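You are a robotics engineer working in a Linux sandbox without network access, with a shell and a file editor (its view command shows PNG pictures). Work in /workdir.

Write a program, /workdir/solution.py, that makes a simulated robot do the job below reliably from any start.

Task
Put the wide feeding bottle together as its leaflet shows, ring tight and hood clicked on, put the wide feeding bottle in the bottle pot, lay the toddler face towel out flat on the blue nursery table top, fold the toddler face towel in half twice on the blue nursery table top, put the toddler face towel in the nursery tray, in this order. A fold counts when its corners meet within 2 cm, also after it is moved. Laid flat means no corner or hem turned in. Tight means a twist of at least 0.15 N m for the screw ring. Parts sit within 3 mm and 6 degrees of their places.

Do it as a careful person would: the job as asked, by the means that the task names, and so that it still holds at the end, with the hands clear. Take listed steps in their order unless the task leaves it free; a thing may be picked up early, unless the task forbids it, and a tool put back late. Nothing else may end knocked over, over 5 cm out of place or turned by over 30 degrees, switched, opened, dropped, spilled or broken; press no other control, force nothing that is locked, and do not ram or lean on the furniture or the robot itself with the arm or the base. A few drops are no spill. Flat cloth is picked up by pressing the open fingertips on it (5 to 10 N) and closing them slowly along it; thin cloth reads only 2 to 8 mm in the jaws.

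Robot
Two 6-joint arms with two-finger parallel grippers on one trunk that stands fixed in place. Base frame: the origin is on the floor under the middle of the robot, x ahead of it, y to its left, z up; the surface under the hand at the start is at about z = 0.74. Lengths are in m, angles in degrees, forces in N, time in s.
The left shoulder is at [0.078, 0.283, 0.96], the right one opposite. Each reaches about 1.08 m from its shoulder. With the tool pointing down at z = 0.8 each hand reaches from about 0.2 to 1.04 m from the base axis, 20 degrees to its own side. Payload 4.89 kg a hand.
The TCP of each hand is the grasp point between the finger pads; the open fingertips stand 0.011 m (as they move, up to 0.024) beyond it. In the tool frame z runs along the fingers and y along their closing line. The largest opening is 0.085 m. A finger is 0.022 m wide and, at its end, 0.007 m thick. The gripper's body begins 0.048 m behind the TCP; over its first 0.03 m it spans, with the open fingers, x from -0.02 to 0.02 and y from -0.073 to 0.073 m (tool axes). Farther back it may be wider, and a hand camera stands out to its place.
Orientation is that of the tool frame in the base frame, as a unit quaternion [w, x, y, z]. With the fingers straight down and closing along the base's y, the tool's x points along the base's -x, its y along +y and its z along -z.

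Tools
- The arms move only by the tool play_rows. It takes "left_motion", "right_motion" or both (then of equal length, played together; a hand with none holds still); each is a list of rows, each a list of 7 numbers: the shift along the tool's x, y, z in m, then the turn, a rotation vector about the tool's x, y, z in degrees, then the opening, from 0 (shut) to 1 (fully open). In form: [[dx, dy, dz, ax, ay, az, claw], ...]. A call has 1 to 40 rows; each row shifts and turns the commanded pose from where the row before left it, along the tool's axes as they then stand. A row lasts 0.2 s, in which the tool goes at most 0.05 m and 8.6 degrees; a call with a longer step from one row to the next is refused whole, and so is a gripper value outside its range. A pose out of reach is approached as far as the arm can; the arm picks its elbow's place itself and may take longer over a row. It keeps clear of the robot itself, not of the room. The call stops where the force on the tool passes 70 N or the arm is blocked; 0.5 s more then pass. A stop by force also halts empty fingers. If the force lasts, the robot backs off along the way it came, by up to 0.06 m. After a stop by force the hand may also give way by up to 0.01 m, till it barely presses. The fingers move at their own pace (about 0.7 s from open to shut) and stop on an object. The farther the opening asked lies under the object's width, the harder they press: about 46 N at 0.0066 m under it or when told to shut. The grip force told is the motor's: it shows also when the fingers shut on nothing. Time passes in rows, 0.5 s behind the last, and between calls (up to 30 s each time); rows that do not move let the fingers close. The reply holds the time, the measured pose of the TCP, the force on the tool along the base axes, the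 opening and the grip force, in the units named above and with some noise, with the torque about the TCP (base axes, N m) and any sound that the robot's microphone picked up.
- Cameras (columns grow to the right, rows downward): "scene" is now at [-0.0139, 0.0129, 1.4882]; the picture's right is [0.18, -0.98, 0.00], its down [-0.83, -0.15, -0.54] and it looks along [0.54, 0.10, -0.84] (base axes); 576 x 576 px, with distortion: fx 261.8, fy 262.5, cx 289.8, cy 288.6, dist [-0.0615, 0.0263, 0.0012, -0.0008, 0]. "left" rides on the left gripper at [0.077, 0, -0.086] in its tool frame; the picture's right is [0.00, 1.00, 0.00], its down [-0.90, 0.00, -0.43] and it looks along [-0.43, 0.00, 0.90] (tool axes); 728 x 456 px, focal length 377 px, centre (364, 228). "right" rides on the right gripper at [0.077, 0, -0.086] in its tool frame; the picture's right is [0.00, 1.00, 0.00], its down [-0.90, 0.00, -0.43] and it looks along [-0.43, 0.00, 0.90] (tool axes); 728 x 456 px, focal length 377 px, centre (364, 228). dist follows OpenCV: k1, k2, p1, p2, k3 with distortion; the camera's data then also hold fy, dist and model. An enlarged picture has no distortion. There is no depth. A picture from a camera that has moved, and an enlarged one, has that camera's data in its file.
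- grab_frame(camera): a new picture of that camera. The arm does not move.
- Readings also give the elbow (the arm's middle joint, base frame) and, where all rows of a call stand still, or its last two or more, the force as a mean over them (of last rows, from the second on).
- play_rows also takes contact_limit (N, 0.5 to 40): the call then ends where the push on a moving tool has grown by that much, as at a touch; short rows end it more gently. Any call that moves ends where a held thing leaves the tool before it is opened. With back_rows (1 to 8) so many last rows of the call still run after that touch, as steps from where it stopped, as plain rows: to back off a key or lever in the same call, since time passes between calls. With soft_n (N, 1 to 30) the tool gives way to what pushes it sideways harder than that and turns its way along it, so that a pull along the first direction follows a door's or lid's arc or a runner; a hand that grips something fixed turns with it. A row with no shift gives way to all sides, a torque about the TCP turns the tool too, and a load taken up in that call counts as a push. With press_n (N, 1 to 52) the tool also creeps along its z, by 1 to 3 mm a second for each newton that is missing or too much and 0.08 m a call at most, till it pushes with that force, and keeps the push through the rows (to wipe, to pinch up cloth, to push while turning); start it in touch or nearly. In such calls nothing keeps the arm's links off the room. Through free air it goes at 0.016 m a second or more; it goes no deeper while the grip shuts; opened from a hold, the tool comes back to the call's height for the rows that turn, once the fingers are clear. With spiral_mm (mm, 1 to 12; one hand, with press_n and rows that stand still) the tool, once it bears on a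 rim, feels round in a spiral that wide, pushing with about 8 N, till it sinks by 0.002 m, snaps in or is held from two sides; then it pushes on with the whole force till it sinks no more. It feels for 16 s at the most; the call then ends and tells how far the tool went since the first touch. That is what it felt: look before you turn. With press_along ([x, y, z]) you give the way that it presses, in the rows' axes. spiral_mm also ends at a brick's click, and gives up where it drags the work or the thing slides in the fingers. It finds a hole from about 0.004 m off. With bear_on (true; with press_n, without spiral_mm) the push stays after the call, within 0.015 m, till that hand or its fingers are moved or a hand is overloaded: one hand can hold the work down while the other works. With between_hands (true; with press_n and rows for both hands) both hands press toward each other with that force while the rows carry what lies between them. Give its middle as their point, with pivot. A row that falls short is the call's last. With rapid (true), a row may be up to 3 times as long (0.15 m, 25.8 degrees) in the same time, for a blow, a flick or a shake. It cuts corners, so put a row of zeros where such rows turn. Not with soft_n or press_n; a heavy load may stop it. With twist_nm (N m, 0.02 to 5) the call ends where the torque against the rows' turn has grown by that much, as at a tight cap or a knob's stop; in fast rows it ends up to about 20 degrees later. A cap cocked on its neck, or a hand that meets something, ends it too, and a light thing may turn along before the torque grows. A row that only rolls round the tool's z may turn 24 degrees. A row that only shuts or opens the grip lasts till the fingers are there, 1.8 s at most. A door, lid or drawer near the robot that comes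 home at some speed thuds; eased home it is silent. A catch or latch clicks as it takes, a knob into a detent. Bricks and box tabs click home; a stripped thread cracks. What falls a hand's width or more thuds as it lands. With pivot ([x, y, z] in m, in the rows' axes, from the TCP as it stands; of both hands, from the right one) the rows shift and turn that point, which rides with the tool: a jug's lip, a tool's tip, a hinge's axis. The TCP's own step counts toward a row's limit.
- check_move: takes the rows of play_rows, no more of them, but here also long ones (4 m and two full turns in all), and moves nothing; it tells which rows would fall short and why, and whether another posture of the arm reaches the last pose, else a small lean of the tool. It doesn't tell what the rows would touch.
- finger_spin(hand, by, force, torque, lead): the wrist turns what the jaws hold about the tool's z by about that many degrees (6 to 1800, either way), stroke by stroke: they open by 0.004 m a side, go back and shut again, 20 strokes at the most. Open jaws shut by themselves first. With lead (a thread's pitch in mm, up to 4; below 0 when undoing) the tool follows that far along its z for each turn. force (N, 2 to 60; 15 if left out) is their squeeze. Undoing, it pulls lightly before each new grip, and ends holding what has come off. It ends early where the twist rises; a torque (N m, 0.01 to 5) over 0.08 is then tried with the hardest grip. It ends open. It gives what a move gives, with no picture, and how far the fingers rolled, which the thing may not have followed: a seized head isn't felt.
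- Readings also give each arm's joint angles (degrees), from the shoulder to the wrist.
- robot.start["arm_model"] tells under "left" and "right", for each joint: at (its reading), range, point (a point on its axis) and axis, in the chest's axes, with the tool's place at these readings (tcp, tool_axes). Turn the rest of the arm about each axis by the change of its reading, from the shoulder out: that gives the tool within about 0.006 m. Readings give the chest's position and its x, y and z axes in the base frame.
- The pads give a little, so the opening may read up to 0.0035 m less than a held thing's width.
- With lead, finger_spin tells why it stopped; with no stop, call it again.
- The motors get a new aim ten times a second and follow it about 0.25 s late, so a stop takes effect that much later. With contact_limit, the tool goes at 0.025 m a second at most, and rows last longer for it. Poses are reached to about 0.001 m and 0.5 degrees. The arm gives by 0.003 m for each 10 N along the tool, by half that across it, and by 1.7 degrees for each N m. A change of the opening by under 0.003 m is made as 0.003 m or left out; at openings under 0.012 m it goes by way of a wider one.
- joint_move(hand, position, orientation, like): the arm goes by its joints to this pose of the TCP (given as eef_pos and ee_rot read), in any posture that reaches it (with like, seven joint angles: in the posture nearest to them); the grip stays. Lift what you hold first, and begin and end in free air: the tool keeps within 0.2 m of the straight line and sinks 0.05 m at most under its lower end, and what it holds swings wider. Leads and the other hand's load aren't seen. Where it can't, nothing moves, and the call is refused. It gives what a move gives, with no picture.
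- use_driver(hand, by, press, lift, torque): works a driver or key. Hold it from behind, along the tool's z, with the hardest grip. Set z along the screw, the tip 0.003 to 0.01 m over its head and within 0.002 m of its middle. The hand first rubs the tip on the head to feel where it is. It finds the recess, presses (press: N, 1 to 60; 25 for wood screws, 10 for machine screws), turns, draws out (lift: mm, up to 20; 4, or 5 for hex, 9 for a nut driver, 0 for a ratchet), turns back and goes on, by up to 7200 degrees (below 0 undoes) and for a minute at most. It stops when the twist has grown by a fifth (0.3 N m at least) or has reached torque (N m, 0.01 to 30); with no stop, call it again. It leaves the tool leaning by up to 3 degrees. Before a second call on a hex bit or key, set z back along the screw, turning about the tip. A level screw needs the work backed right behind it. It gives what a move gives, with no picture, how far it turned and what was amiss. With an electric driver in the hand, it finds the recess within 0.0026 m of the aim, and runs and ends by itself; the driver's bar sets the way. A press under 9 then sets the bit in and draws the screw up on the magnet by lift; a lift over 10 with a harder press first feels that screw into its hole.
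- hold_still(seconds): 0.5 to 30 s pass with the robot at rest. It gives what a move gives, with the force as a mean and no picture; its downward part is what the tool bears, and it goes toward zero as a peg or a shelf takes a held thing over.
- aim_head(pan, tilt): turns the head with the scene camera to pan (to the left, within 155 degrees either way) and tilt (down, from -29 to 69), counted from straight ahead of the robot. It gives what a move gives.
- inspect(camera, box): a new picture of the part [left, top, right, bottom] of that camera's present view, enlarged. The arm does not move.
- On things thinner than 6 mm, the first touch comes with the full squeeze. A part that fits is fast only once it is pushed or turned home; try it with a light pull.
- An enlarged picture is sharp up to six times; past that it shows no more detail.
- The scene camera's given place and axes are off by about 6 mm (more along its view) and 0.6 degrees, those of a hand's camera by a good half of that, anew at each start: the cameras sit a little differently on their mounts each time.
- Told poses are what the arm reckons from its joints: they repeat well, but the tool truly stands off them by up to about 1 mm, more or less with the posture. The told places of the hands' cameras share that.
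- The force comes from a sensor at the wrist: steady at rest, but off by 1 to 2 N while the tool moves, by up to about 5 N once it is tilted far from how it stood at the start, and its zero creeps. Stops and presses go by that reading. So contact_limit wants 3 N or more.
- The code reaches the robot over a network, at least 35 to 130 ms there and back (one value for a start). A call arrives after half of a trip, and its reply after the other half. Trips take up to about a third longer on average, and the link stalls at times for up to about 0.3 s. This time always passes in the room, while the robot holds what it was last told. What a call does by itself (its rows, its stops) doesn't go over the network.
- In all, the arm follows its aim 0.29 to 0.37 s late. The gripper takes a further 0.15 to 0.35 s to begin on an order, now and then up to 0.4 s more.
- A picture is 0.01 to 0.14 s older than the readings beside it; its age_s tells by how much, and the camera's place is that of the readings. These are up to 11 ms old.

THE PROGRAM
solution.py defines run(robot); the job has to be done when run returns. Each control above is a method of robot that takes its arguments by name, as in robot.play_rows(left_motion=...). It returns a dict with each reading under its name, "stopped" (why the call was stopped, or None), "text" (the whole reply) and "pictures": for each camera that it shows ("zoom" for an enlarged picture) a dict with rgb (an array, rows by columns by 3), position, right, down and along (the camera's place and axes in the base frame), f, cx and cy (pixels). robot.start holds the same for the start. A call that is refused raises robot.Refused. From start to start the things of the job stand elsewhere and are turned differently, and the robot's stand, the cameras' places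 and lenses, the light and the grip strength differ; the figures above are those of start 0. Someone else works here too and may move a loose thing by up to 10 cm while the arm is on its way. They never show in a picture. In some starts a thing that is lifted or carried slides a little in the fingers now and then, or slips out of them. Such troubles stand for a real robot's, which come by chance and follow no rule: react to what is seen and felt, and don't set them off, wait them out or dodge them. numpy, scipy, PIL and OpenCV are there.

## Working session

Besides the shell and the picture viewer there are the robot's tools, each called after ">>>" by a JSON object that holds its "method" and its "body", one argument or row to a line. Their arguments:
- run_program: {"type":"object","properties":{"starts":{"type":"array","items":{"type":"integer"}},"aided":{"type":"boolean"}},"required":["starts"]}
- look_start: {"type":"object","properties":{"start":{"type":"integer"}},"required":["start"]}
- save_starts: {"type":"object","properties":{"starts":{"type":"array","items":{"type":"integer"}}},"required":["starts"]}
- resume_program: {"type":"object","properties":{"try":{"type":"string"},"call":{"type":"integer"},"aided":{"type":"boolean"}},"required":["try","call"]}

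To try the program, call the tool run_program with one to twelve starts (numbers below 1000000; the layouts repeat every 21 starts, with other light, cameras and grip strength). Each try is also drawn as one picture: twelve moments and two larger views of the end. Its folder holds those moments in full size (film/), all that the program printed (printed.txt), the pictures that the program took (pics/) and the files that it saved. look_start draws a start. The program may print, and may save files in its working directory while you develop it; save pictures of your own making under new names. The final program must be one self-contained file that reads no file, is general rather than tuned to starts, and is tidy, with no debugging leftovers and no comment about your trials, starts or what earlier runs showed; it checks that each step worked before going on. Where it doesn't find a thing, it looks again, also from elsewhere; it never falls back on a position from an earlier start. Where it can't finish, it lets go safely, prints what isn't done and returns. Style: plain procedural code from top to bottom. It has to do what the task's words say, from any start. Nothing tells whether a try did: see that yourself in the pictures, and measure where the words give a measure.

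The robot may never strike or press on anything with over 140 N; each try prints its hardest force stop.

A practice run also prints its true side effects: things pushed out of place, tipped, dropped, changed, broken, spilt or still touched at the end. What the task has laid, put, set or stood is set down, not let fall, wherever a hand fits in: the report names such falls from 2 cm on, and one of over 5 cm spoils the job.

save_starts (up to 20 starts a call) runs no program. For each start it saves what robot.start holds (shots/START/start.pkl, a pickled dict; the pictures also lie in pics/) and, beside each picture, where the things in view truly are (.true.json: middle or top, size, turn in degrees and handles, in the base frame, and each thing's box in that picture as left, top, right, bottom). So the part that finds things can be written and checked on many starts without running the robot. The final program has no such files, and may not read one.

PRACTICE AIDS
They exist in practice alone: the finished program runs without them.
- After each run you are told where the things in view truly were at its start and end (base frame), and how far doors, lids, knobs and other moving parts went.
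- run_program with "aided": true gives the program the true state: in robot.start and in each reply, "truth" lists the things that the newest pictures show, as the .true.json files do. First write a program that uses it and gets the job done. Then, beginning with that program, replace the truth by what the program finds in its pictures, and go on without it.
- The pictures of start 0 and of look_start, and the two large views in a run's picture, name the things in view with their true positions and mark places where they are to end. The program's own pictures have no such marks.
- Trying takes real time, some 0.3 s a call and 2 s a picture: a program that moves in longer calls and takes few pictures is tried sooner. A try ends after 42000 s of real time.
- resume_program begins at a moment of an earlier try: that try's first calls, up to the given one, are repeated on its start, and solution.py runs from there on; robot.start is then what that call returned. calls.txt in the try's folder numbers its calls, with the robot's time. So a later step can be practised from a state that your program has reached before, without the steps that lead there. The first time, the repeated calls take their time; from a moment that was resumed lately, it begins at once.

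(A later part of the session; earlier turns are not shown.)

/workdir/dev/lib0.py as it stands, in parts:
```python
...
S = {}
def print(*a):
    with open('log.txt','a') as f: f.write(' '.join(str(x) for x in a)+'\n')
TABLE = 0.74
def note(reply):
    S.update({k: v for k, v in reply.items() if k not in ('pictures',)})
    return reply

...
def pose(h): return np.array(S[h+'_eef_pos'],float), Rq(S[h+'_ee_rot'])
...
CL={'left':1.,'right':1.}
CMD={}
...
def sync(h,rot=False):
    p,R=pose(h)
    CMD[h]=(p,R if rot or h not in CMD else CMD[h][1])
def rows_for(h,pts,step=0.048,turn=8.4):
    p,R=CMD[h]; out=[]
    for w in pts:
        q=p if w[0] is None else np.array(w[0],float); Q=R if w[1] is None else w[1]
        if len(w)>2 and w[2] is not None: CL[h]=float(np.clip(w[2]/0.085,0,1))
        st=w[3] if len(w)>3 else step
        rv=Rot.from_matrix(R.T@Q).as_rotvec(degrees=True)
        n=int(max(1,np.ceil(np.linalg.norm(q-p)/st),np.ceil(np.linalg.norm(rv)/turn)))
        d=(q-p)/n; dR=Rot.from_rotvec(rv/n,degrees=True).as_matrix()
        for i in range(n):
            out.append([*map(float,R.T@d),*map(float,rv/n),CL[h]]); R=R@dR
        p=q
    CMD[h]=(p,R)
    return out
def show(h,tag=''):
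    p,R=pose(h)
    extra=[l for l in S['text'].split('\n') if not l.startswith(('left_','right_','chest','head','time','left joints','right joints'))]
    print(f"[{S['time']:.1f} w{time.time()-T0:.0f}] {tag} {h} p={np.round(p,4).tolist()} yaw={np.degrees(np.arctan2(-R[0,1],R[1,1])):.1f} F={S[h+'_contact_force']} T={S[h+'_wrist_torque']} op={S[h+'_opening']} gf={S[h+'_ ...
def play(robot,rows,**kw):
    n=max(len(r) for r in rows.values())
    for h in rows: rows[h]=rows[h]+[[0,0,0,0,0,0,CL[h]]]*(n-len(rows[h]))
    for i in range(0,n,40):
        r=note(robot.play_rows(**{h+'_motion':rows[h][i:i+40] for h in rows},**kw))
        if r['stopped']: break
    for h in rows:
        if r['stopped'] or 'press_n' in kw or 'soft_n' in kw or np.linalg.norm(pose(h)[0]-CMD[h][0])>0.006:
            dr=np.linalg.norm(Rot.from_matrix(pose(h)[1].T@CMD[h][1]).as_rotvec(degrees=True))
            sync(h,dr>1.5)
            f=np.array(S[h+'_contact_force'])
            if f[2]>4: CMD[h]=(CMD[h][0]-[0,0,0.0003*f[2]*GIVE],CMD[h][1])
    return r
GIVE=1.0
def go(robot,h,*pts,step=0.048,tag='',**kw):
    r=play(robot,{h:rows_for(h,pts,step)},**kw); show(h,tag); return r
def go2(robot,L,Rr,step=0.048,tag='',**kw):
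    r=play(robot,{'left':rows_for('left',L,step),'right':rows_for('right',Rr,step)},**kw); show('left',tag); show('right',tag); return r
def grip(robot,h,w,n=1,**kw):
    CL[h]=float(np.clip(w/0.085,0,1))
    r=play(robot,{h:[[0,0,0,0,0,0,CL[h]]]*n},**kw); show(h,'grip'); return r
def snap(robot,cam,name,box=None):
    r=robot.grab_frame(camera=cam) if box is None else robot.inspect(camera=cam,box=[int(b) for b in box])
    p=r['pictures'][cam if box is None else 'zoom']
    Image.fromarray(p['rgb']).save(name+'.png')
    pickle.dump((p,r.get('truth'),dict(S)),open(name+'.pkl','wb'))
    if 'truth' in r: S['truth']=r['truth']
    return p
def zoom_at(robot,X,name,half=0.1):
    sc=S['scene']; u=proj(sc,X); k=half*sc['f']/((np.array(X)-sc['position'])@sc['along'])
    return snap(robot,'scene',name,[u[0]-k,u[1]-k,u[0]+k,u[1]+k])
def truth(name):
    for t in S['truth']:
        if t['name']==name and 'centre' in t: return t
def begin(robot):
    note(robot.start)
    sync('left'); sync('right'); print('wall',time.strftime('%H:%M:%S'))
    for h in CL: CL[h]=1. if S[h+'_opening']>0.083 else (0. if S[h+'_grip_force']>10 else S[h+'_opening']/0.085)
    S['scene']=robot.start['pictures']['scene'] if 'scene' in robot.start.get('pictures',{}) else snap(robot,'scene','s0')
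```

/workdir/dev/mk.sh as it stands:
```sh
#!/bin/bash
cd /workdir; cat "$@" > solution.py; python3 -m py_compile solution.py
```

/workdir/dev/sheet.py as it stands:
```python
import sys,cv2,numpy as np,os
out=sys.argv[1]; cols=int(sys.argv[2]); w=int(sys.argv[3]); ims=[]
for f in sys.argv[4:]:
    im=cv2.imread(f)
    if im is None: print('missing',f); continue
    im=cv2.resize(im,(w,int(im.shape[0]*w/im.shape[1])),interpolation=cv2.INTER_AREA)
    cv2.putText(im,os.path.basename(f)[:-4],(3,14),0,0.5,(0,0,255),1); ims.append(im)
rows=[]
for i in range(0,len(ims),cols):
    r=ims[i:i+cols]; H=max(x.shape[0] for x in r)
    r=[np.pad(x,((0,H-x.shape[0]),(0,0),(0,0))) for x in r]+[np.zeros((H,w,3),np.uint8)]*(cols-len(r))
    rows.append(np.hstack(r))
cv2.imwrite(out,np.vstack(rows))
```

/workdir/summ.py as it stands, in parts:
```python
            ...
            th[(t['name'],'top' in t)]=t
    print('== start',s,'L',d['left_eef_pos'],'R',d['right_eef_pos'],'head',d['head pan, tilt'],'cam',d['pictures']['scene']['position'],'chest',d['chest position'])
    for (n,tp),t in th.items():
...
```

```bash
cd /workdir; ls runs; cut -c1-330 runs/006*/log.txt
```

```text
003_start0
004_start0
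005_start0
005_start12
005_start6
006_start0
wall 18:06:16
[60.2 w215] grip right p=[0.593, -0.0238, 0.8607] yaw=0.2 F=[-0.2, 0.0, 0.6] T=[0.0, -0.02, 0.01] op=0.0656 gf=0.0 [-0.16, 0.09, 0.92]  []
TRUE [('bottle', [0.593, -0.023, 0.792], 0, 83.0), ('sleeve', [0.593, -0.024, 0.767], 0, 127.0), ('r vent', [0.593, -0.023, 0.843], 0, -77.0), ('r teat', [0.593, -0.024, 0.87], 0, 109.0), ('w ring', [0.593, -0.023, 0.851], 0, -160.0)]
[62.3 w223] roll -120 {} right p=[0.5931, -0.0238, 0.8608] yaw=120.2 F=[0.0, 0.4, 0.9] T=[-0.05, -0.01, -0.01] op=0.0656 gf=0.0   []
[64.6 w232] grip right p=[0.593, -0.0238, 0.8609] yaw=120.2 F=[-0.1, 0.3, 1.1] T=[-0.04, 0.0, -0.01] op=0.0496 gf=44.9 [0.0, 0.31, 1.05]  []
[66.2 w244] grip right p=[0.5935, -0.0234, 0.8607] yaw=120.2 F=[-2.9, -1.3, 20.4] T=[-0.17, 0.24, -0.01] op=0.0496 gf=45.5 [-2.35, -1.08, 16.56]  []
TRUE [('bottle', [0.593, -0.023, 0.792], 0, 83.0), ('sleeve', [0.593, -0.024, 0.767], 0, 127.0), ('r vent', [0.594, -0.023, 0.843], 0, -77.0), ('r teat', [0.593, -0.023, 0.87], 0, 109.0), ('w ring', [0.593, -0.023, 0.851], 0, -160.0)]
[68.9 w262] roll 60 {'press_n': 20, 'twist_nm': 0.25} right p=[0.5943, -0.0235, 0.8603] yaw=60.4 F=[-1.4, 0.8, 20.4] T=[-0.1, -0.02, 0.02] op=0.0496 gf=45.8   []
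TRUE [('bottle', [0.594, -0.023, 0.792], 0, 83.0), ('sleeve', [0.594, -0.023, 0.767], 0, 126.0), ('r vent', [0.594, -0.023, 0.843], 0, -77.0), ('r teat', [0.594, -0.023, 0.87], 0, 108.0), ('w ring', [0.594, -0.023, 0.85], 0, 140.0)]
[71.7 w280] roll 60 {'press_n': 20, 'twist_nm': 0.25} right p=[0.5941, -0.0235, 0.8597] yaw=0.2 F=[0.8, 0.0, 19.6] T=[-0.2, -0.02, 0.01] op=0.0496 gf=45.8   []
TRUE [('bottle', [0.594, -0.023, 0.792], 0, 82.0), ('sleeve', [0.594, -0.023, 0.767], 0, 126.0), ('r vent', [0.594, -0.023, 0.843], 0, -78.0), ('r teat', [0.593, -0.023, 0.87], 0, 108.0), ('w ring', [0.594, -0.023, 0.85], 0, 80.0)]
[74.4 w299] roll 60 {'press_n': 20, 'twist_nm': 0.25} right p=[0.5939, -0.0237, 0.859] yaw=-59.5 F=[-1.5, -1.0, 19.5] T=[-0.24, 0.17, 0.01] op=0.0496 gf=45.0   []
TRUE [('bottle', [0.594, -0.023, 0.792], 0, 82.0), ('sleeve', [0.594, -0.023, 0.767], 0, 126.0), ('r vent', [0.594, -0.022, 0.843], 0, -78.0), ('r teat', [0.593, -0.023, 0.87], 0, 108.0), ('w ring', [0.594, -0.023, 0.849], 0, 20.0)]
[77.1 w316] roll 60 {'press_n': 20, 'twist_nm': 0.25} right p=[0.5942, -0.0235, 0.8585] yaw=-119.9 F=[-0.9, -0.1, 19.2] T=[0.01, 0.08, 0.03] op=0.0496 gf=45.4   []
TRUE [('bottle', [0.594, -0.022, 0.792], 0, 81.0), ('sleeve', [0.594, -0.023, 0.767], 0, 125.0), ('r vent', [0.594, -0.023, 0.845], 6, -135.0), ('r teat', [0.596, -0.023, 0.871], 6, 50.0), ('w ring', [0.594, -0.022, 0.849], 0, -40.0)]
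[79.3 w325] grip right p=[0.5941, -0.0236, 0.8587] yaw=-120.0 F=[1.0, 0.4, 0.1] T=[-0.06, 0.13, -0.02] op=0.0656 gf=0.1 [0.91, 0.29, 0.57]  []
[82.1 w330] roll -240 {} right p=[0.5932, -0.0235, 0.8499] yaw=120.2 F=[0.2, 0.4, 0.2] T=[-0.06, 0.03, 0.01] op=0.0656 gf=0.0   []
[84.4 w336] grip right p=[0.5933, -0.0235, 0.85] yaw=120.2 F=[0.0, 0.0, 2.9] T=[-0.03, 0.05, 0.01] op=0.0496 gf=45.6 [0.07, 0.19, 1.73]  []
[87.6 w358] roll 60 {'press_n': 20, 'twist_nm': 0.25} right p=[0.5945, -0.0233, 0.8495] yaw=60.2 F=[-1.9, -0.1, 20.0] T=[0.0, -0.06, 0.03] op=0.0492 gf=45.8   []
TRUE [('bottle', [0.594, -0.023, 0.792], 0, 59.0), ('sleeve', [0.594, -0.023, 0.767], 0, 103.0), ('r vent', [0.594, -0.023, 0.845], 7, 165.0), ('r teat', [0.595, -0.025, 0.871], 7, -9.0), ('w ring', [0.594, -0.023, 0.848], 0, -101.0)]
[91.1 w388] roll 60 {'press_n': 20, 'twist_nm': 0.25} right p=[0.5941, -0.0233, 0.849] yaw=0.2 F=[1.2, -0.6, 19.0] T=[-0.06, -0.06, 0.01] op=0.0492 gf=45.7   []
TRUE [('bottle', [0.594, -0.023, 0.792], 0, 44.0), ('sleeve', [0.594, -0.023, 0.767], 0, 88.0), ('r vent', [0.594, -0.023, 0.843], 0, 146.0), ('r teat', [0.594, -0.022, 0.87], 0, -29.0), ('w ring', [0.594, -0.023, 0.848], 0, -161.0)]
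[94.1 w412] roll 60 {'press_n': 20, 'twist_nm': 0.25} right p=[0.5945, -0.0232, 0.8485] yaw=-59.7 F=[-0.6, -1.4, 19.9] T=[-0.07, 0.11, 0.03] op=0.0492 gf=45.7   []
TRUE [('bottle', [0.594, -0.023, 0.792], 0, 44.0), ('sleeve', [0.594, -0.023, 0.767], 0, 88.0), ('r vent', [0.594, -0.023, 0.843], 0, 146.0), ('r teat', [0.594, -0.022, 0.87], 0, -29.0), ('w ring', [0.594, -0.023, 0.848], 0, 139.0)]
[96.8 w434] roll 60 {'press_n': 20, 'twist_nm': 0.25} right p=[0.5945, -0.0232, 0.848] yaw=-119.9 F=[0.0, -0.9, 20.6] T=[-0.07, 0.13, 0.02] op=0.0492 gf=45.5   []
TRUE [('bottle', [0.594, -0.023, 0.792], 0, 44.0), ('sleeve', [0.594, -0.023, 0.767], 0, 87.0), ('r vent', [0.594, -0.023, 0.843], 0, 145.0), ('r teat', [0.594, -0.022, 0.87], 0, -29.0), ('w ring', [0.594, -0.022, 0.847], 0, 79.0)]
[99.0 w450] grip right p=[0.5945, -0.0232, 0.8481] yaw=-120.0 F=[-0.1, -0.2, 0.9] T=[0.02, 0.0, 0.0] op=0.0648 gf=0.1 [0.32, 0.23, 1.3]  []
[101.8 w474] roll -240 {} right p=[0.5931, -0.024, 0.8397] yaw=120.3 F=[-0.2, 0.6, 2.4] T=[-0.09, -0.01, -0.01] op=0.0648 gf=0.0   []
[104.1 w494] grip right p=[0.5931, -0.0239, 0.8405] yaw=120.3 F=[0.0, 0.0, 6.0] T=[-0.06, 0.12, -0.01] op=0.05 gf=45.6 [-0.06, 0.05, 4.7]  []
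[106.5 w523] roll 60 {'press_n': 20, 'twist_nm': 0.25} right p=[0.5929, -0.0234, 0.8398] yaw=60.4 F=[-4.2, 0.0, 18.8] T=[-0.01, 0.3, 0.02] op=0.05 gf=45.3   []
TRUE [('bottle', [0.593, -0.021, 0.792], 0, 57.0), ('sleeve', [0.593, -0.022, 0.767], 0, 101.0), ('r vent', [0.593, -0.021, 0.843], 0, -70.0), ('r teat', [0.594, -0.021, 0.869], 0, 122.0), ('w ring', [0.594, -0.021, 0.847], 0, 34.0)]
[109.2 w554] roll 60 {'press_n': 20, 'twist_nm': 0.25} right p=[0.5934, -0.0224, 0.8393] yaw=0.3 F=[-2.1, 3.4, 19.6] T=[0.07, 0.0, 0.04] op=0.05 gf=45.8   []
TRUE [('bottle', [0.595, -0.022, 0.792], 0, 55.0), ('sleeve', [0.594, -0.022, 0.767], 0, 99.0), ('r vent', [0.595, -0.022, 0.843], 0, -120.0), ('r teat', [0.595, -0.022, 0.869], 0, 68.0), ('w ring', [0.595, -0.022, 0.846], 0, -26.0)]
[112.0 w588] roll 60 {'press_n': 20, 'twist_nm': 0.25} right p=[0.5945, -0.0223, 0.8389] yaw=-59.6 F=[0.6, 3.1, 18.7] T=[-0.18, -0.05, 0.03] op=0.05 gf=45.6   []
TRUE [('bottle', [0.595, -0.023, 0.793], 1, 53.0), ('sleeve', [0.595, -0.023, 0.767], 1, 97.0), ('r vent', [0.595, -0.023, 0.843], 1, -174.0), ('r teat', [0.595, -0.023, 0.869], 1, 10.0), ('w ring', [0.595, -0.023, 0.846], 1, -87.0)]
[114.8 w624] roll 60 {'press_n': 20, 'twist_nm': 0.25} right p=[0.5953, -0.0226, 0.8384] yaw=-119.7 F=[2.3, 1.4, 18.5] T=[-0.1, 0.19, 0.03] op=0.05 gf=45.0   []
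TRUE [('bottle', [0.595, -0.023, 0.793], 1, 52.0), ('sleeve', [0.595, -0.023, 0.767], 1, 95.0), ('r vent', [0.594, -0.024, 0.843], 1, 133.0), ('r teat', [0.594, -0.024, 0.869], 1, -47.0), ('w ring', [0.594, -0.024, 0.845], 1, -147.0)]
[117.3 w648] grip right p=[0.5955, -0.0226, 0.8387] yaw=-119.7 F=[0.5, 0.7, 1.7] T=[-0.09, 0.05, -0.01] op=0.0656 gf=0.1 [0.58, 0.62, 1.14]  []
[120.2 w678] roll -240 {} right p=[0.5934, -0.0235, 0.8325] yaw=120.3 F=[0.1, 0.4, 8.1] T=[-0.03, 0.02, -0.06] op=0.0656 gf=0.1   []
[122.3 w699] grip right p=[0.5931, -0.0233, 0.8327] yaw=120.3 F=[-0.4, 0.1, 9.8] T=[-0.15, 0.13, 0.0] op=0.0508 gf=45.4 [-0.06, 0.16, 9.19]  []
[123.5 w711] roll 6 {'press_n': 30} right p=[0.5939, -0.0231, 0.8326] yaw=114.7 F=[-0.9, 1.2, 27.2] T=[-0.18, 0.19, 0.11] op=0.0508 gf=46.0   []
TRUE [('bottle', [0.593, -0.021, 0.792], 0, 145.0), ('sleeve', [0.594, -0.022, 0.767], 0, -174.0), ('r vent', [0.593, -0.022, 0.843], 0, -3.0), ('r teat', [0.593, -0.022, 0.866], 0, -176.0), ('w ring', [0.593, -0.022, 0.845], 0, -53.0)]
[125.1 w728] roll 6 {'press_n': 30} right p=[0.5945, -0.0234, 0.8325] yaw=108.6 F=[1.0, 0.5, 29.0] T=[-0.15, 0.32, 0.11] op=0.0508 gf=45.6   []
TRUE [('bottle', [0.594, -0.022, 0.792], 0, 139.0), ('sleeve', [0.594, -0.022, 0.767], 0, -180.0), ('r vent', [0.593, -0.022, 0.843], 0, -9.0), ('r teat', [0.593, -0.022, 0.866], 0, 178.0), ('w ring', [0.594, -0.022, 0.845], 0, -59.0)]
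[126.6 w746] roll 6 {'press_n': 30} right p=[0.5947, -0.0233, 0.8325] yaw=102.6 F=[0.0, -2.8, 30.7] T=[-0.07, 0.2, 0.22] op=0.0508 gf=46.2   []
TRUE [('bottle', [0.594, -0.022, 0.792], 0, 133.0), ('sleeve', [0.594, -0.022, 0.767], 0, 174.0), ('r vent', [0.594, -0.022, 0.843], 0, -15.0), ('r teat', [0.593, -0.022, 0.866], 0, 172.0), ('w ring', [0.594, -0.022, 0.845], 0, -65.0)]
[129.2 w771] grip right p=[0.595, -0.0232, 0.8345] yaw=102.2 F=[0.5, 0.4, 5.1] T=[-0.07, 0.09, -0.01] op=0.0656 gf=0.2 [0.42, -0.05, 3.73]  []
TRUE [('bottle', [0.594, -0.022, 0.792], 0, 133.0), ('sleeve', [0.594, -0.022, 0.767], 0, 174.0), ('r vent', [0.594, -0.022, 0.843], 0, -15.0), ('r teat', [0.594, -0.021, 0.867], 0, 172.0), ('w ring', [0.594, -0.021, 0.845], 0, -65.0)]
[134.3 w793]  right p=[0.4194, -0.0289, 0.7618] yaw=-0.5 F=[0.2, 1.4, 0.5] T=[-0.21, 0.02, 0.0] op=0.0708 gf=0.2   []
[136.6 w803] grip right p=[0.4192, -0.0288, 0.7618] yaw=-0.5 F=[-0.1, 1.3, 0.7] T=[-0.2, -0.01, 0.01] op=0.05 gf=45.7 [-0.05, 1.34, 0.8]  []
[139.7 w817]  right p=[0.5945, -0.023, 0.9294] yaw=-0.5 F=[0.2, 1.2, 1.0] T=[-0.17, 0.03, 0.01] op=0.05 gf=45.6   []
[143.8 w836]  right p=[0.5943, -0.0227, 0.869] yaw=-0.5 F=[1.0, -0.2, 1.0] T=[0.03, 0.14, 0.0] op=0.05 gf=45.0   []
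TRUE [('bottle', [0.596, -0.022, 0.793], 0, 133.0), ('sleeve', [0.596, -0.023, 0.767], 0, 174.0), ('r vent', [0.595, -0.023, 0.844], 0, -10.0), ('w ring', [0.596, -0.022, 0.845], 0, -65.0), ('t hood', [0.595, -0.022, 0.873], 0, 77.0)]
[146.1 w855] grip right p=[0.5949, -0.0222, 0.8686] yaw=-0.5 F=[-0.6, -0.8, 11.6] T=[-0.04, 0.15, 0.0] op=0.05 gf=45.7 [0.14, -0.56, 8.94]  []
TRUE [('bottle', [0.596, -0.022, 0.792], 0, 133.0), ('sleeve', [0.596, -0.023, 0.767], 0, 174.0), ('r vent', [0.596, -0.022, 0.843], 0, -10.0), ('w ring', [0.596, -0.022, 0.845], 0, -65.0), ('t hood', [0.596, -0.022, 0.873], 0, 77.0)]
[148.4 w874] grip right p=[0.5952, -0.0219, 0.8684] yaw=-0.5 F=[-1.0, -1.5, 21.8] T=[-0.11, 0.19, 0.0] op=0.05 gf=45.7 [-0.59, -1.28, 18.56]  []
TRUE [('bottle', [0.596, -0.022, 0.792], 0, 133.0), ('sleeve', [0.596, -0.023, 0.767], 0, 174.0), ('r vent', [0.596, -0.022, 0.843], 0, -10.0), ('w ring', [0.596, -0.022, 0.845], 0, -65.0), ('t hood', [0.596, -0.021, 0.873], 0, 77.0)]
[150.8 w893] grip right p=[0.5955, -0.0219, 0.8672] yaw=-0.5 F=[-2.7, -2.2, 30.2] T=[-0.17, 0.24, 0.01] op=0.05 gf=45.6 [-1.36, -1.67, 28.0]  ['heard: snap']
TRUE [('bottle', [0.597, -0.022, 0.792], 0, 133.0), ('sleeve', [0.597, -0.022, 0.767], 0, 174.0), ('r vent', [0.596, -0.022, 0.843], 0, -10.0), ('w ring', [0.597, -0.021, 0.845], 0, -65.0), ('t hood', [0.597, -0.021, 0.872], 0, 77.0)]
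[153.1 w914] grip right p=[0.596, -0.0214, 0.8671] yaw=-0.5 F=[-3.0, -3.2, 40.3] T=[-0.17, 0.17, 0.0] op=0.05 gf=45.7 [-2.66, -2.59, 38.25]  []
TRUE [('bottle', [0.597, -0.021, 0.792], 0, 133.0), ('sleeve', [0.597, -0.022, 0.767], 0, 175.0), ('r vent', [0.597, -0.021, 0.843], 0, -10.0), ('w ring', [0.597, -0.021, 0.845], 0, -65.0), ('t hood', [0.597, -0.021, 0.872], 0, 77.0)]
[155.0 w932]  right p=[0.5941, -0.0228, 0.8777] yaw=-0.5 F=[0.2, 0.6, -0.6] T=[-0.08, 0.03, -0.01] op=0.05 gf=45.5   []
TRUE [('bottle', [0.594, -0.022, 0.803], 1, 133.0), ('sleeve', [0.594, -0.023, 0.778], 1, 175.0), ('r vent', [0.595, -0.022, 0.854], 1, -10.0), ('w ring', [0.595, -0.022, 0.856], 1, -65.0), ('t hood', [0.595, -0.022, 0.882], 1, 77.0)]
```

```bash
cd /workdir
cat > dev/kin.py <<'E'
import numpy as np,pickle
from scipy.spatial.transform import Rotation as Rot
M=pickle.load(open('/workdir/shots/0/start.pkl','rb'))['arm_model']
def fk(h,q):
    m=M[h]; R=np.eye(3); t=np.array([0,0,0.96]); pts=[];ax=[]
    for i in range(7):
        p=np.array(m['point'][i]);a=np.array(m['axis'][i])
        pts.append(R@p+t);ax.append(R@a)
        if i==2: continue
        r=Rot.from_rotvec(a/np.linalg.norm(a)*np.radians(q[i]-m['at'][i])).as_matrix()
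        t=t+R@(p-r@p);R=R@r
    return R@np.array(m['tcp'])+t,R@np.array(m['tool_axes']).T,np.array(pts),np.array(ax)
def ik(h,q,p,R):
    q=np.array(q,float)
    for it in range(60):
        a,A,pts,ax=fk(h,q)
        e=np.r_[p-a,0.3*Rot.from_matrix(R@A.T).as_rotvec()]
        if np.linalg.norm(e)<1e-4: break
        J=np.vstack([np.cross(ax,a-pts).T,0.3*ax.T])
        d=J.T@np.linalg.solve(J@J.T+1e-4*np.eye(6),e)
        q+=np.degrees(d*min(1,0.2/np.abs(d).max()))
        q=np.clip(q,*np.array(M[h]['range']).T)
    return q,np.linalg.norm(e)
def down(yaw=0., tilt=0., roll=0.):
    return Rot.from_euler('z',yaw,degrees=True).as_matrix()@np.diag([-1.,1,-1])@Rot.from_euler('y',tilt,degrees=True).as_matrix()@Rot.from_euler('x',roll,degrees=True).as_matrix()
def walk(h,p,R,q=None,n=20):
    q=M[h]['at'] if q is None else q
    a,A,_,_=fk(h,q); rv=Rot.from_matrix(A.T@R).as_rotvec()
    for s in np.linspace(0,1,n+1)[1:]:
        q,e=ik(h,q,a+(np.array(p)-a)*s,A@Rot.from_rotvec(rv*s).as_matrix())
    return q,e
if __name__=='__main__':
    np.set_printoptions(precision=3,suppress=True,linewidth=200)
    for P in ([0.5,0,1.0],[0.55,-0.05,1.0],[0.45,0.0,1.0]):
      for yaw in (-45,-60,-75,-90):
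        for tilt in (-90,-75):
            q,e=walk('left',P,down(yaw,tilt)); a,A,pts,ax=fk('left',q)
            print(P,yaw,tilt,'err %.4f'%e,np.round(q),'elbow',pts[3],'w1',pts[4],'w2',pts[5])
    for h,s in(('right',1),):
      for z in (0.76,0.95,1.1,1.2):
        out=[]
        for y in (-0.1,0,0.1,0.2,0.3,0.4):
            xs=[x for x in np.arange(0.3,1.0,0.02) if walk(h,[x,y*s,z],down(),n=3)[1]<1e-3]
            out.append((y,round(float(max(xs)),2) if xs else None))
        print(h,z,out)
E
python3 dev/kin.py
```

```text
[0.5, 0, 1.0] -45 -90 err 0.0000 [ 21.  40.   0. 130. 260.  66.  -0.] elbow [0.311 0.314 1.286] w1 [0.375 0.289 0.9  ] w2 [0.329 0.171 0.9  ]
[0.5, 0, 1.0] -45 -75 err 0.0000 [ 22.  27.   0. 134. 235.  68.  -6.] elbow [0.238 0.341 1.338] w1 [0.356 0.294 0.967] w2 [0.309 0.176 0.967]
[0.5, 0, 1.0] -60 -90 err 0.0000 [ 13.  40.   0. 127. 258.  43.  -0.] elbow [0.327 0.352 1.283] w1 [0.407 0.333 0.9  ] w2 [0.379 0.21  0.9  ]
[0.5, 0, 1.0] -60 -75 err 0.0000 [ 14.  27.   0. 133. 229.  46. -15.] elbow [0.248 0.367 1.338] w1 [0.378 0.334 0.969] w2 [0.348 0.211 0.969]
[0.5, 0, 1.0] -75 -90 err 0.0000 [  8.  42.   0. 121. 253.  23.  -0.] elbow [0.342 0.375 1.275] w1 [0.454 0.36  0.9  ] w2 [0.437 0.234 0.9  ]
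[0.5, 0, 1.0] -75 -75 err 0.0000 [  9.  27.   0. 129. 213.  28. -30.] elbow [0.249 0.384 1.339] w1 [0.404 0.36  0.979] w2 [0.385 0.234 0.979]
[0.5, 0, 1.0] -90 -90 err 0.0000 [  6.  45.   0. 112. 247.   6.  -0.] elbow [0.359 0.384 1.26 ] w1 [0.512 0.368 0.9  ] w2 [0.5   0.242 0.9  ]
[0.5, 0, 1.0] -90 -75 err 0.0000 [  7.  22.   0. 126. 171.  16. -66.] elbow [0.216 0.395 1.355] w1 [0.423 0.371 1.023] w2 [0.409 0.244 1.023]
[0.55, -0.05, 1.0] -45 -90 err 0.0000 [ 25.  43.   0. 118. 251.  70.  -0.] elbow [0.319 0.29  1.271] w1 [0.433 0.236 0.9  ] w2 [0.379 0.121 0.9  ]
[0.55, -0.05, 1.0] -45 -75 err 0.0000 [ 26.  32.   0. 122. 228.  71.  -5.] elbow [0.261 0.315 1.319] w1 [0.415 0.242 0.966] w2 [0.36  0.127 0.966]
[0.55, -0.05, 1.0] -60 -90 err 0.0000 [ 18.  44.   0. 116. 249.  48.  -0.] elbow [0.337 0.323 1.267] w1 [0.468 0.28  0.9  ] w2 [0.429 0.16  0.9  ]
[0.55, -0.05, 1.0] -60 -75 err 0.0000 [ 19.  33.   0. 121. 224.  50. -13.] elbow [0.274 0.34  1.318] w1 [0.442 0.284 0.968] w2 [0.401 0.163 0.969]
[0.55, -0.05, 1.0] -75 -90 err 0.0000 [ 13.  46.   0. 109. 245.  28.  -0.] elbow [0.356 0.345 1.256] w1 [0.516 0.308 0.9  ] w2 [0.487 0.184 0.9  ]
[0.55, -0.05, 1.0] -75 -75 err 0.0000 [ 14.  33.   0. 117. 211.  32. -25.] elbow [0.284 0.357 1.316] w1 [0.473 0.311 0.975] w2 [0.442 0.188 0.975]
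[0.55, -0.05, 1.0] -90 -90 err 0.0000 [ 11.  49.   0. 100. 239.  11.  -0.] elbow [0.376 0.354 1.237] w1 [0.573 0.317 0.9  ] w2 [0.55  0.192 0.9  ]
[0.55, -0.05, 1.0] -90 -75 err 0.0000 [ 11.  31.   0. 113. 181.  19. -52.] elbow [0.275 0.369 1.323] w1 [0.497 0.324 1.003] w2 [0.471 0.2   1.003]
[0.45, 0.0, 1.0] -45 -90 err 0.0000 [ 25.  39.   0. 136. 265.  70.  -0.] elbow [0.3   0.301 1.29 ] w1 [0.332 0.286 0.9  ] w2 [0.279 0.171 0.9  ]
[0.45, 0.0, 1.0] -45 -75 err 0.0000 [ 25.  25.   0. 139. 239.  71.  -5.] elbow [0.221 0.336 1.344] w1 [0.314 0.292 0.966] w2 [0.26  0.177 0.967]
[0.45, 0.0, 1.0] -60 -90 err 0.0000 [ 15.  39.   0. 134. 263.  45.  -0.] elbow [0.318 0.344 1.289] w1 [0.362 0.332 0.9  ] w2 [0.329 0.21  0.9  ]
[0.45, 0.0, 1.0] -60 -75 err 0.0000 [ 16.  25.   0. 139. 233.  48. -14.] elbow [0.23  0.364 1.346] w1 [0.334 0.334 0.969] w2 [0.3   0.212 0.969]
[0.45, 0.0, 1.0] -75 -90 err 0.0000 [  9.  40.   0. 128. 259.  24.  -0.] elbow [0.33  0.371 1.284] w1 [0.407 0.359 0.9  ] w2 [0.387 0.234 0.9  ]
[0.45, 0.0, 1.0] -75 -75 err 0.0000 [ 10.  24.   0. 136. 218.  29. -29.] elbow [0.23  0.383 1.348] w1 [0.359 0.36  0.978] w2 [0.337 0.235 0.978]
[0.45, 0.0, 1.0] -90 -90 err 0.0000 [  6.  43.   0. 120. 252.   6.  -0.] elbow [0.345 0.381 1.273] w1 [0.464 0.368 0.9  ] w2 [0.45  0.242 0.9  ]
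[0.45, 0.0, 1.0] -90 -75 err 0.0000 [  7.  18.   0. 133. 177.  17. -63.] elbow [0.192 0.396 1.363] w1 [0.377 0.371 1.019] w2 [0.361 0.246 1.019]
right 0.76 [(-0.1, 0.92), (0, 0.88), (0.1, 0.82), (0.2, 0.74), (0.3, 0.64), (0.4, 0.48)]
right 0.95 [(-0.1, 0.88), (0, 0.84), (0.1, 0.78), (0.2, 0.7), (0.3, 0.58), (0.4, 0.4)]
right 1.1 [(-0.1, 0.82), (0, 0.76), (0.1, 0.7), (0.2, 0.6), (0.3, 0.46), (0.4, None)]
right 1.2 [(-0.1, 0.76), (0, 0.7), (0.1, 0.62), (0.2, 0.5), (0.3, 0.32), (0.4, None)]
```

```bash
cd /workdir; python3 - <<'E'
import pickle,glob
ids={}
for f in glob.glob('shots/*/start.pkl'):
    d=pickle.load(open(f,'rb')); ids[tuple(d['left_eef_pos'])]=int(f.split('/')[1])
open('dev/ids.py','w').write('IDS='+repr(ids)+'''
def start_id():
    k=min(IDS,key=lambda k:np.linalg.norm(np.array(k)-S['left_eef_pos']))
    return IDS[k]
''')
s=open('dev/lib0.py').read()
s=s.replace('''            f=np.array(S[h+'_contact_force'])
            if f[2]>4: CMD[h]=(CMD[h][0]-[0,0,0.0003*f[2]*GIVE],CMD[h][1])''','''            if 'press_n' in kw: CMD[h]=(CMD[h][0]+CMD[h][1][:,2]*0.00044*kw['press_n'],CMD[h][1])''')
s=s.replace("or np.linalg.norm(pose(h)[0]-CMD[h][0])>0.006:","or (np.abs(np.array(rows[h])[:,:6]).max()>0 and np.linalg.norm(pose(h)[0]-CMD[h][0])>0.003 and np.linalg.norm(S[h+'_contact_force'])<4):")
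s=s.replace("if r['stopped'] or 'press_n' in kw or 'soft_n' in kw or","if (r['stopped'] and np.abs(np.array(rows[h])[:,:6]).max()>0) or 'press_n' in kw or 'soft_n' in kw or")
s=s.replace("def rows_for(h,pts,step=0.048,turn=8.4):","def rows_for(h,pts,step=0.048,turn=8.4):\n    turn=turn*max(1,step/0.048)")
s=s.replace("n=int(max(1,np.ceil(np.linalg.norm(q-p)/st),np.ceil(np.linalg.norm(rv)/turn)))","n=int(max(1,np.ceil(np.linalg.norm(q-p)/st),np.ceil(np.linalg.norm(rv)/(23.5 if np.linalg.norm(q-p)<1e-9 and np.abs(rv[:2]).max()<1e-6 else turn))))")
s=s.replace("    sync('left'); sync('right');","    sync('left'); sync('right')\n    for h in CMD:\n        R=CMD[h][1]\n        if R[2,2]<-0.99999: CMD[h]=(CMD[h][0],down(np.degrees(np.arctan2(-R[0,1],R[1,1]))))\n   ")
s+='''
PARTS=['wide feeding bottle','grip sleeve','air vent','amber teat','screw ring','teat hood']
def here(h): return CMD[h][0].copy()
def yaw_of(h):
    R=CMD[h][1]; return np.degrees(np.arctan2(-R[0,1],R[1,1]))
def resync(robot,h):
    note(robot.hold_still(seconds=0.5)); sync(h)
def reach(h,p):
    return np.hypot(p[0]-0.06,p[1]-(0.42 if h=='left' else -0.42))
PARK={'left':[0.45,0.55,1.08],'right':[0.45,-0.5,1.08]}
def other(h): return 'left' if h=='right' else 'right'
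'''
open('dev/lib0.py','w').write(s)
E
cat > dev/e3.py <<'E'
def bottle_exp(robot,sid):
    T={n:np.array(truth(n)['centre']) for n in PARTS+['bottle pot']}
    h='right'
    B=T['wide feeding bottle'][:2].copy()
    go2(robot,[(PARK['left'],down())],[([*B,0.95],down())])
    snap(robot,h,'cal0')
    go(robot,h,([*B,0.89],down(70))); snap(robot,h,'cal1')
    go(robot,h,(None,down(-70))); snap(robot,h,'cal2')
    def rep(name,cam=h):
        snap(robot,cam,name)
        print('TRUE',name,[ (t['name'][-6:],t['centre'],t['tilt'],t['yaw']) for t in S['truth'] if t['name'] in T and 'centre' in t and np.linalg.norm(np.array(t['centre'][:2])-here(h)[:2])<0.05])
    def fetch(n,z,op,cl,hi=0.92):
        c=T[n][:2]; d=B-c; yaw=0
        if np.linalg.norm(d)<0.13:
            yaw=np.degrees(np.arctan2(d[1],d[0]))
        go(robot,h,([*here(h)[:2],max(0.92,here(h)[2])],None),([*c,0.92],down(yaw),op),([*c,TABLE+z+0.06],None))
        snap(robot,h,n.split()[-1]+'_above')
        go(robot,h,([*c,TABLE+z],None,None,0.025))
        grip(robot,h,cl)
        snap(robot,h,n.split()[-1]+'_held')
        go(robot,h,([*c,hi],None),([*B,hi],down()))
        rep(n.split()[-1]+'_over')
    def centre(z,op=0.055):
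        go(robot,h,([*B,z],down(),op),step=0.025)
        grip(robot,h,0.033); grip(robot,h,op)
        go(robot,h,(None,down(90)))
        grip(robot,h,0.033); grip(robot,h,op)
        go(robot,h,([*B,0.92],None),(None,down()))
    fetch('grip sleeve',0.040,0.08,0.050,0.90)
    go(robot,h,([*B,TABLE+0.128],None),step=0.015)
    grip(robot,h,{0:0.054,6:0.055,12:0.053,3:0.054}[sid])
    rep('sleeve_relaxed')
    go(robot,h,([*B,TABLE+0.068],None),step=0.005,contact_limit=4)
    rep('sleeve_down')
    grip(robot,h,0.07)
    go(robot,h,([*B,0.90],None))
    rep('sleeve_on')
    B[:]=truth('wide feeding bottle')['centre'][:2]
    fetch('air vent',0.032,0.06,0.030,0.895)
    go(robot,h,([*B,TABLE+0.118],None),step=0.003,contact_limit=4)
    grip(robot,h,0.055)
    go(robot,h,([*B,0.90],None))
    rep('vent_on')
    B[:]=truth('air vent')['centre'][:2]
    fetch('amber teat',0.027,0.06,0.021,0.90)
    go(robot,h,([*B,TABLE+0.13],None),step=0.003,contact_limit=4)
    grip(robot,h,0.055)
    go(robot,h,([*B,0.92],None))
    rep('teat_on')
    centre(0.852)
    rep('centred')
    fetch('screw ring',0.021,0.07,0,0.925)
    go(robot,h,(None,down(130)),([*B,0.88],None,None,0.015))
    go(robot,h,([*B,0.85],None),step=0.004,contact_limit=4)
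    rep('ring_down')
    def roll(a,step=8,lead=0.,**kw):
        n=int(np.ceil(abs(a)/step))
        r=note(robot.play_rows(right_motion=[[0,0,lead*a/n/360,0,0,a/n,CL[h]]]*n,**kw)); sync(h,True); show(h,f'roll {a} {kw}'); return r
    roll(280,20,press_n=10)
    rep('ring_turned')
    H=np.array([0.55,-0.05,0.98]); Q=down(-75,-80)
    z0=pose(h)[0][2]-TABLE
    CMD[h]=(CMD[h][0],down(yaw_of(h)))
    go(robot,h,([*B,0.90],None),step=0.02)
    resync(robot,h)
    rep('lifted')
    top=H+[0,0,z0-0.058]
    go2(robot,[(H-0.12*Q[:,2]+[0,0,0.03],Q,0.085),(H-0.07*Q[:,2],None)],[([*B,top[2]],None),(top,down(-100))])
    snap(robot,'left','holder_view')
    go(robot,'left',(H,None),step=0.02)
    grip(robot,'left',0); show(h)
    snap(robot,'scene','two_hands')
    zoom_at(robot,top-[0,0,0.04],'two_hands_zoom',0.13)
    if sid in (0,3):
        r=note(robot.finger_spin(hand=h,by=900,force=20,torque=0.3 if sid==0 else 0.5,lead=3)); sync(h,True); show(h,'spin'); show('left')
        CL[h]=S[h+'_opening']/0.085
        rep('spun')
        grip(robot,h,0); show('left')
        for i in range(6):
            roll(2,2); show('left')
        rep('more')
    else:
        for k in range(4):
            grip(robot,h,0.062); roll(-(120-yaw_of(h)),23.5); grip(robot,h,0)
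            r=roll(240,12,0.003,twist_nm=0.12); show('left')
            rep(f'stroke{k}')
            if r['stopped']: break
        for i in range(6 if sid==6 else 25):
            r=roll(3 if i<10 else 6,3); show('left')
            if 'heard' in r['text']: break
        rep('more')
    for i in range(8):
        roll(-3,3)
    rep('back')

def clear_parts(robot):
    tray=np.array(truth('nursery tray')['centre'])
    go2(robot,[(PARK['left'],down())],[(None,down())],step=0.14,rapid=True)
    for i,n in enumerate(PARTS):
        t=truth(n); c=np.array(t['centre'][:2]); h='right' if reach('right',c)<0.88 else 'left'
        if h=='left': go(robot,'right',(PARK['right'],None),step=0.14,rapid=True)
        z=max(0.765,t['foot_top_z'][1]-0.01)
        go(robot,h,([*c,0.90],None,0.085),(None,None),([*c,z],None,None,0.07),step=0.14,rapid=True)
        grip(robot,h,0)
        d=[tray[0]-0.1+0.05*i,tray[1]-0.2] if h=='right' else [0.7,0.78+tray[1]+0.3-0.05]
        go(robot,h,([*c,0.92],None),([*d,0.92],None),([*d,z+0.01],None),(None,None,0.085),(None,None),(None,None),(None,None),(None,None),([*d,0.92],None),step=0.14,rapid=True)
        if h=='left': go(robot,'left',(PARK['left'],None),step=0.14,rapid=True)
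    go(robot,'right',(PARK['right'],None),step=0.14,rapid=True)

def towel():
    t=truth('toddler face towel'); return np.array(t['own_corners'])
def trep(robot,name,X=None,half=0.25,cam=None):
    if cam: snap(robot,cam,name)
    else: zoom_at(robot,X,name,half)
    try:
        t=truth('toddler face towel'); print('TOWEL',name,t['centre'],t['own_corners'],t['lies_open'],t['top_z'],{k:v for k,v in t.items() if k not in ('centre','own_corners','lies_open','top_z','corners','name','box')})
    except TypeError: print('TOWEL not seen',name)
def pinch(robot,h,xy,yaw,op=0.04,ztop=0.775,f=7):
    go(robot,h,([*here(h)[:2],max(here(h)[2],0.86)],None),([*xy,0.86],down(yaw),op),([*xy,ztop],None))
    go(robot,h,([*xy,0.74],None),step=0.005,contact_limit=4)
    n=6
    r=play(robot,{h:[[0,0,0,0,0,0,op/0.085*(1-(i+1)/n)] for i in range(n)]+[[0,0,0,0,0,0,0]]*2},press_n=f); CL[h]=0.; show(h,'pinched')

def towel_exp(robot,sid):
    c=np.array(truth('toddler face towel')['centre'])
    tb=[t for t in S['truth'] if t['name']=='blue nursery table top'][0]['top']
    M=np.array([tb[0]-0.10,tb[1]-0.08,0.74])
    clear_parts(robot)
    L='left'
    go(robot,L,([c[0],c[1],0.95],down()))
    trep(robot,'basket',cam=L)
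    pinch(robot,L,c[:2],0,0.06,0.83)
    trep(robot,'pinch0',cam=L)
    go(robot,L,([*c[:2],1.08],None),([M[0],M[1]+0.05,1.08],None))
    trep(robot,'hang0',M+[0,0.05,0.22])
    low=towel()[np.argmin(towel()[:,2])]; Lh=1.08-low[2]
    d=np.array([0,1.,0]) if sid%2 else np.array([0.7,0.7,0])
    a=M-d*0.15
    go(robot,L,(a+[0,0,0.34],None),(a+[0,0,Lh+0.0],None),(a+d*(Lh+0.06)+[0,0,0.035],None,None,0.03))
    grip(robot,L,0.05)
    go(robot,L,(here(L)+[0,0,0.1],None),(M+[-0.03,0,0.26],None))
    trep(robot,'laid0',cam=L)
    for k in range(2):
        C=towel(); m=np.array(truth('toddler face towel')['centre'])
        i=np.argmax(np.linalg.norm(C-m,axis=1)) if k else np.argmin(np.linalg.norm(C-a,axis=1))
        u=(m-C[i])[:2]; u/=np.linalg.norm(u)
        yaw=np.degrees(np.arctan2(u[1],u[0]))+(90 if sid in (1,8) else 0); yaw=(yaw+90)%180-90
        pinch(robot,L,C[i][:2]+u*0.025,yaw)
        trep(robot,f'pinch{k+1}',cam=L)
        go(robot,L,([*here(L)[:2],0.85],None),(M+[0,0,0.46],down()))
        trep(robot,f'hang{k+1}',M+[0,0,0.28])
        low=towel()[np.argmin(towel()[:,2])]; Lh=M[2]+0.46-low[2]
        a=M-d*0.2
        go(robot,L,(a+[0,0,0.46],None),(a+[0,0,Lh],None),(a+d*(Lh+0.04)+[0,0,0.035],None,None,0.03))
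        grip(robot,L,0.05)
        go(robot,L,(here(L)+[0,0,0.1],None),(M+[-0.03,0,0.26],None))
        trep(robot,f'laid{k+1}',cam=L)
    trep(robot,'end',M)

def run(robot):
    begin(robot)
    sid=start_id(); print('start',sid)
    if sid in (0,6,12,3): bottle_exp(robot,sid)
    else: towel_exp(robot,sid)
    print('wall',time.strftime('%H:%M:%S'))
E
dev/mk.sh dev/lib0.py dev/ids.py dev/e3.py; grep -n "def begin" -A12 dev/lib0.py
```

```text
83:def begin(robot):
84-    note(robot.start)
85-    sync('left'); sync('right')
86-    for h in CMD:
87-        R=CMD[h][1]
88-        if R[2,2]<-0.99999: CMD[h]=(CMD[h][0],down(np.degrees(np.arctan2(-R[0,1],R[1,1]))))
89-    print('wall',time.strftime('%H:%M:%S'))
90-    for h in CL: CL[h]=1. if S[h+'_opening']>0.083 else (0. if S[h+'_grip_force']>10 else S[h+'_opening']/0.085)
91-    S['scene']=robot.start['pictures']['scene'] if 'scene' in robot.start.get('pictures',{}) else snap(robot,'scene','s0')
92-
93-PARTS=['wide feeding bottle','grip sleeve','air vent','amber teat','screw ring','teat hood']
94-def here(h): return CMD[h][0].copy()
95-def yaw_of(h):
```

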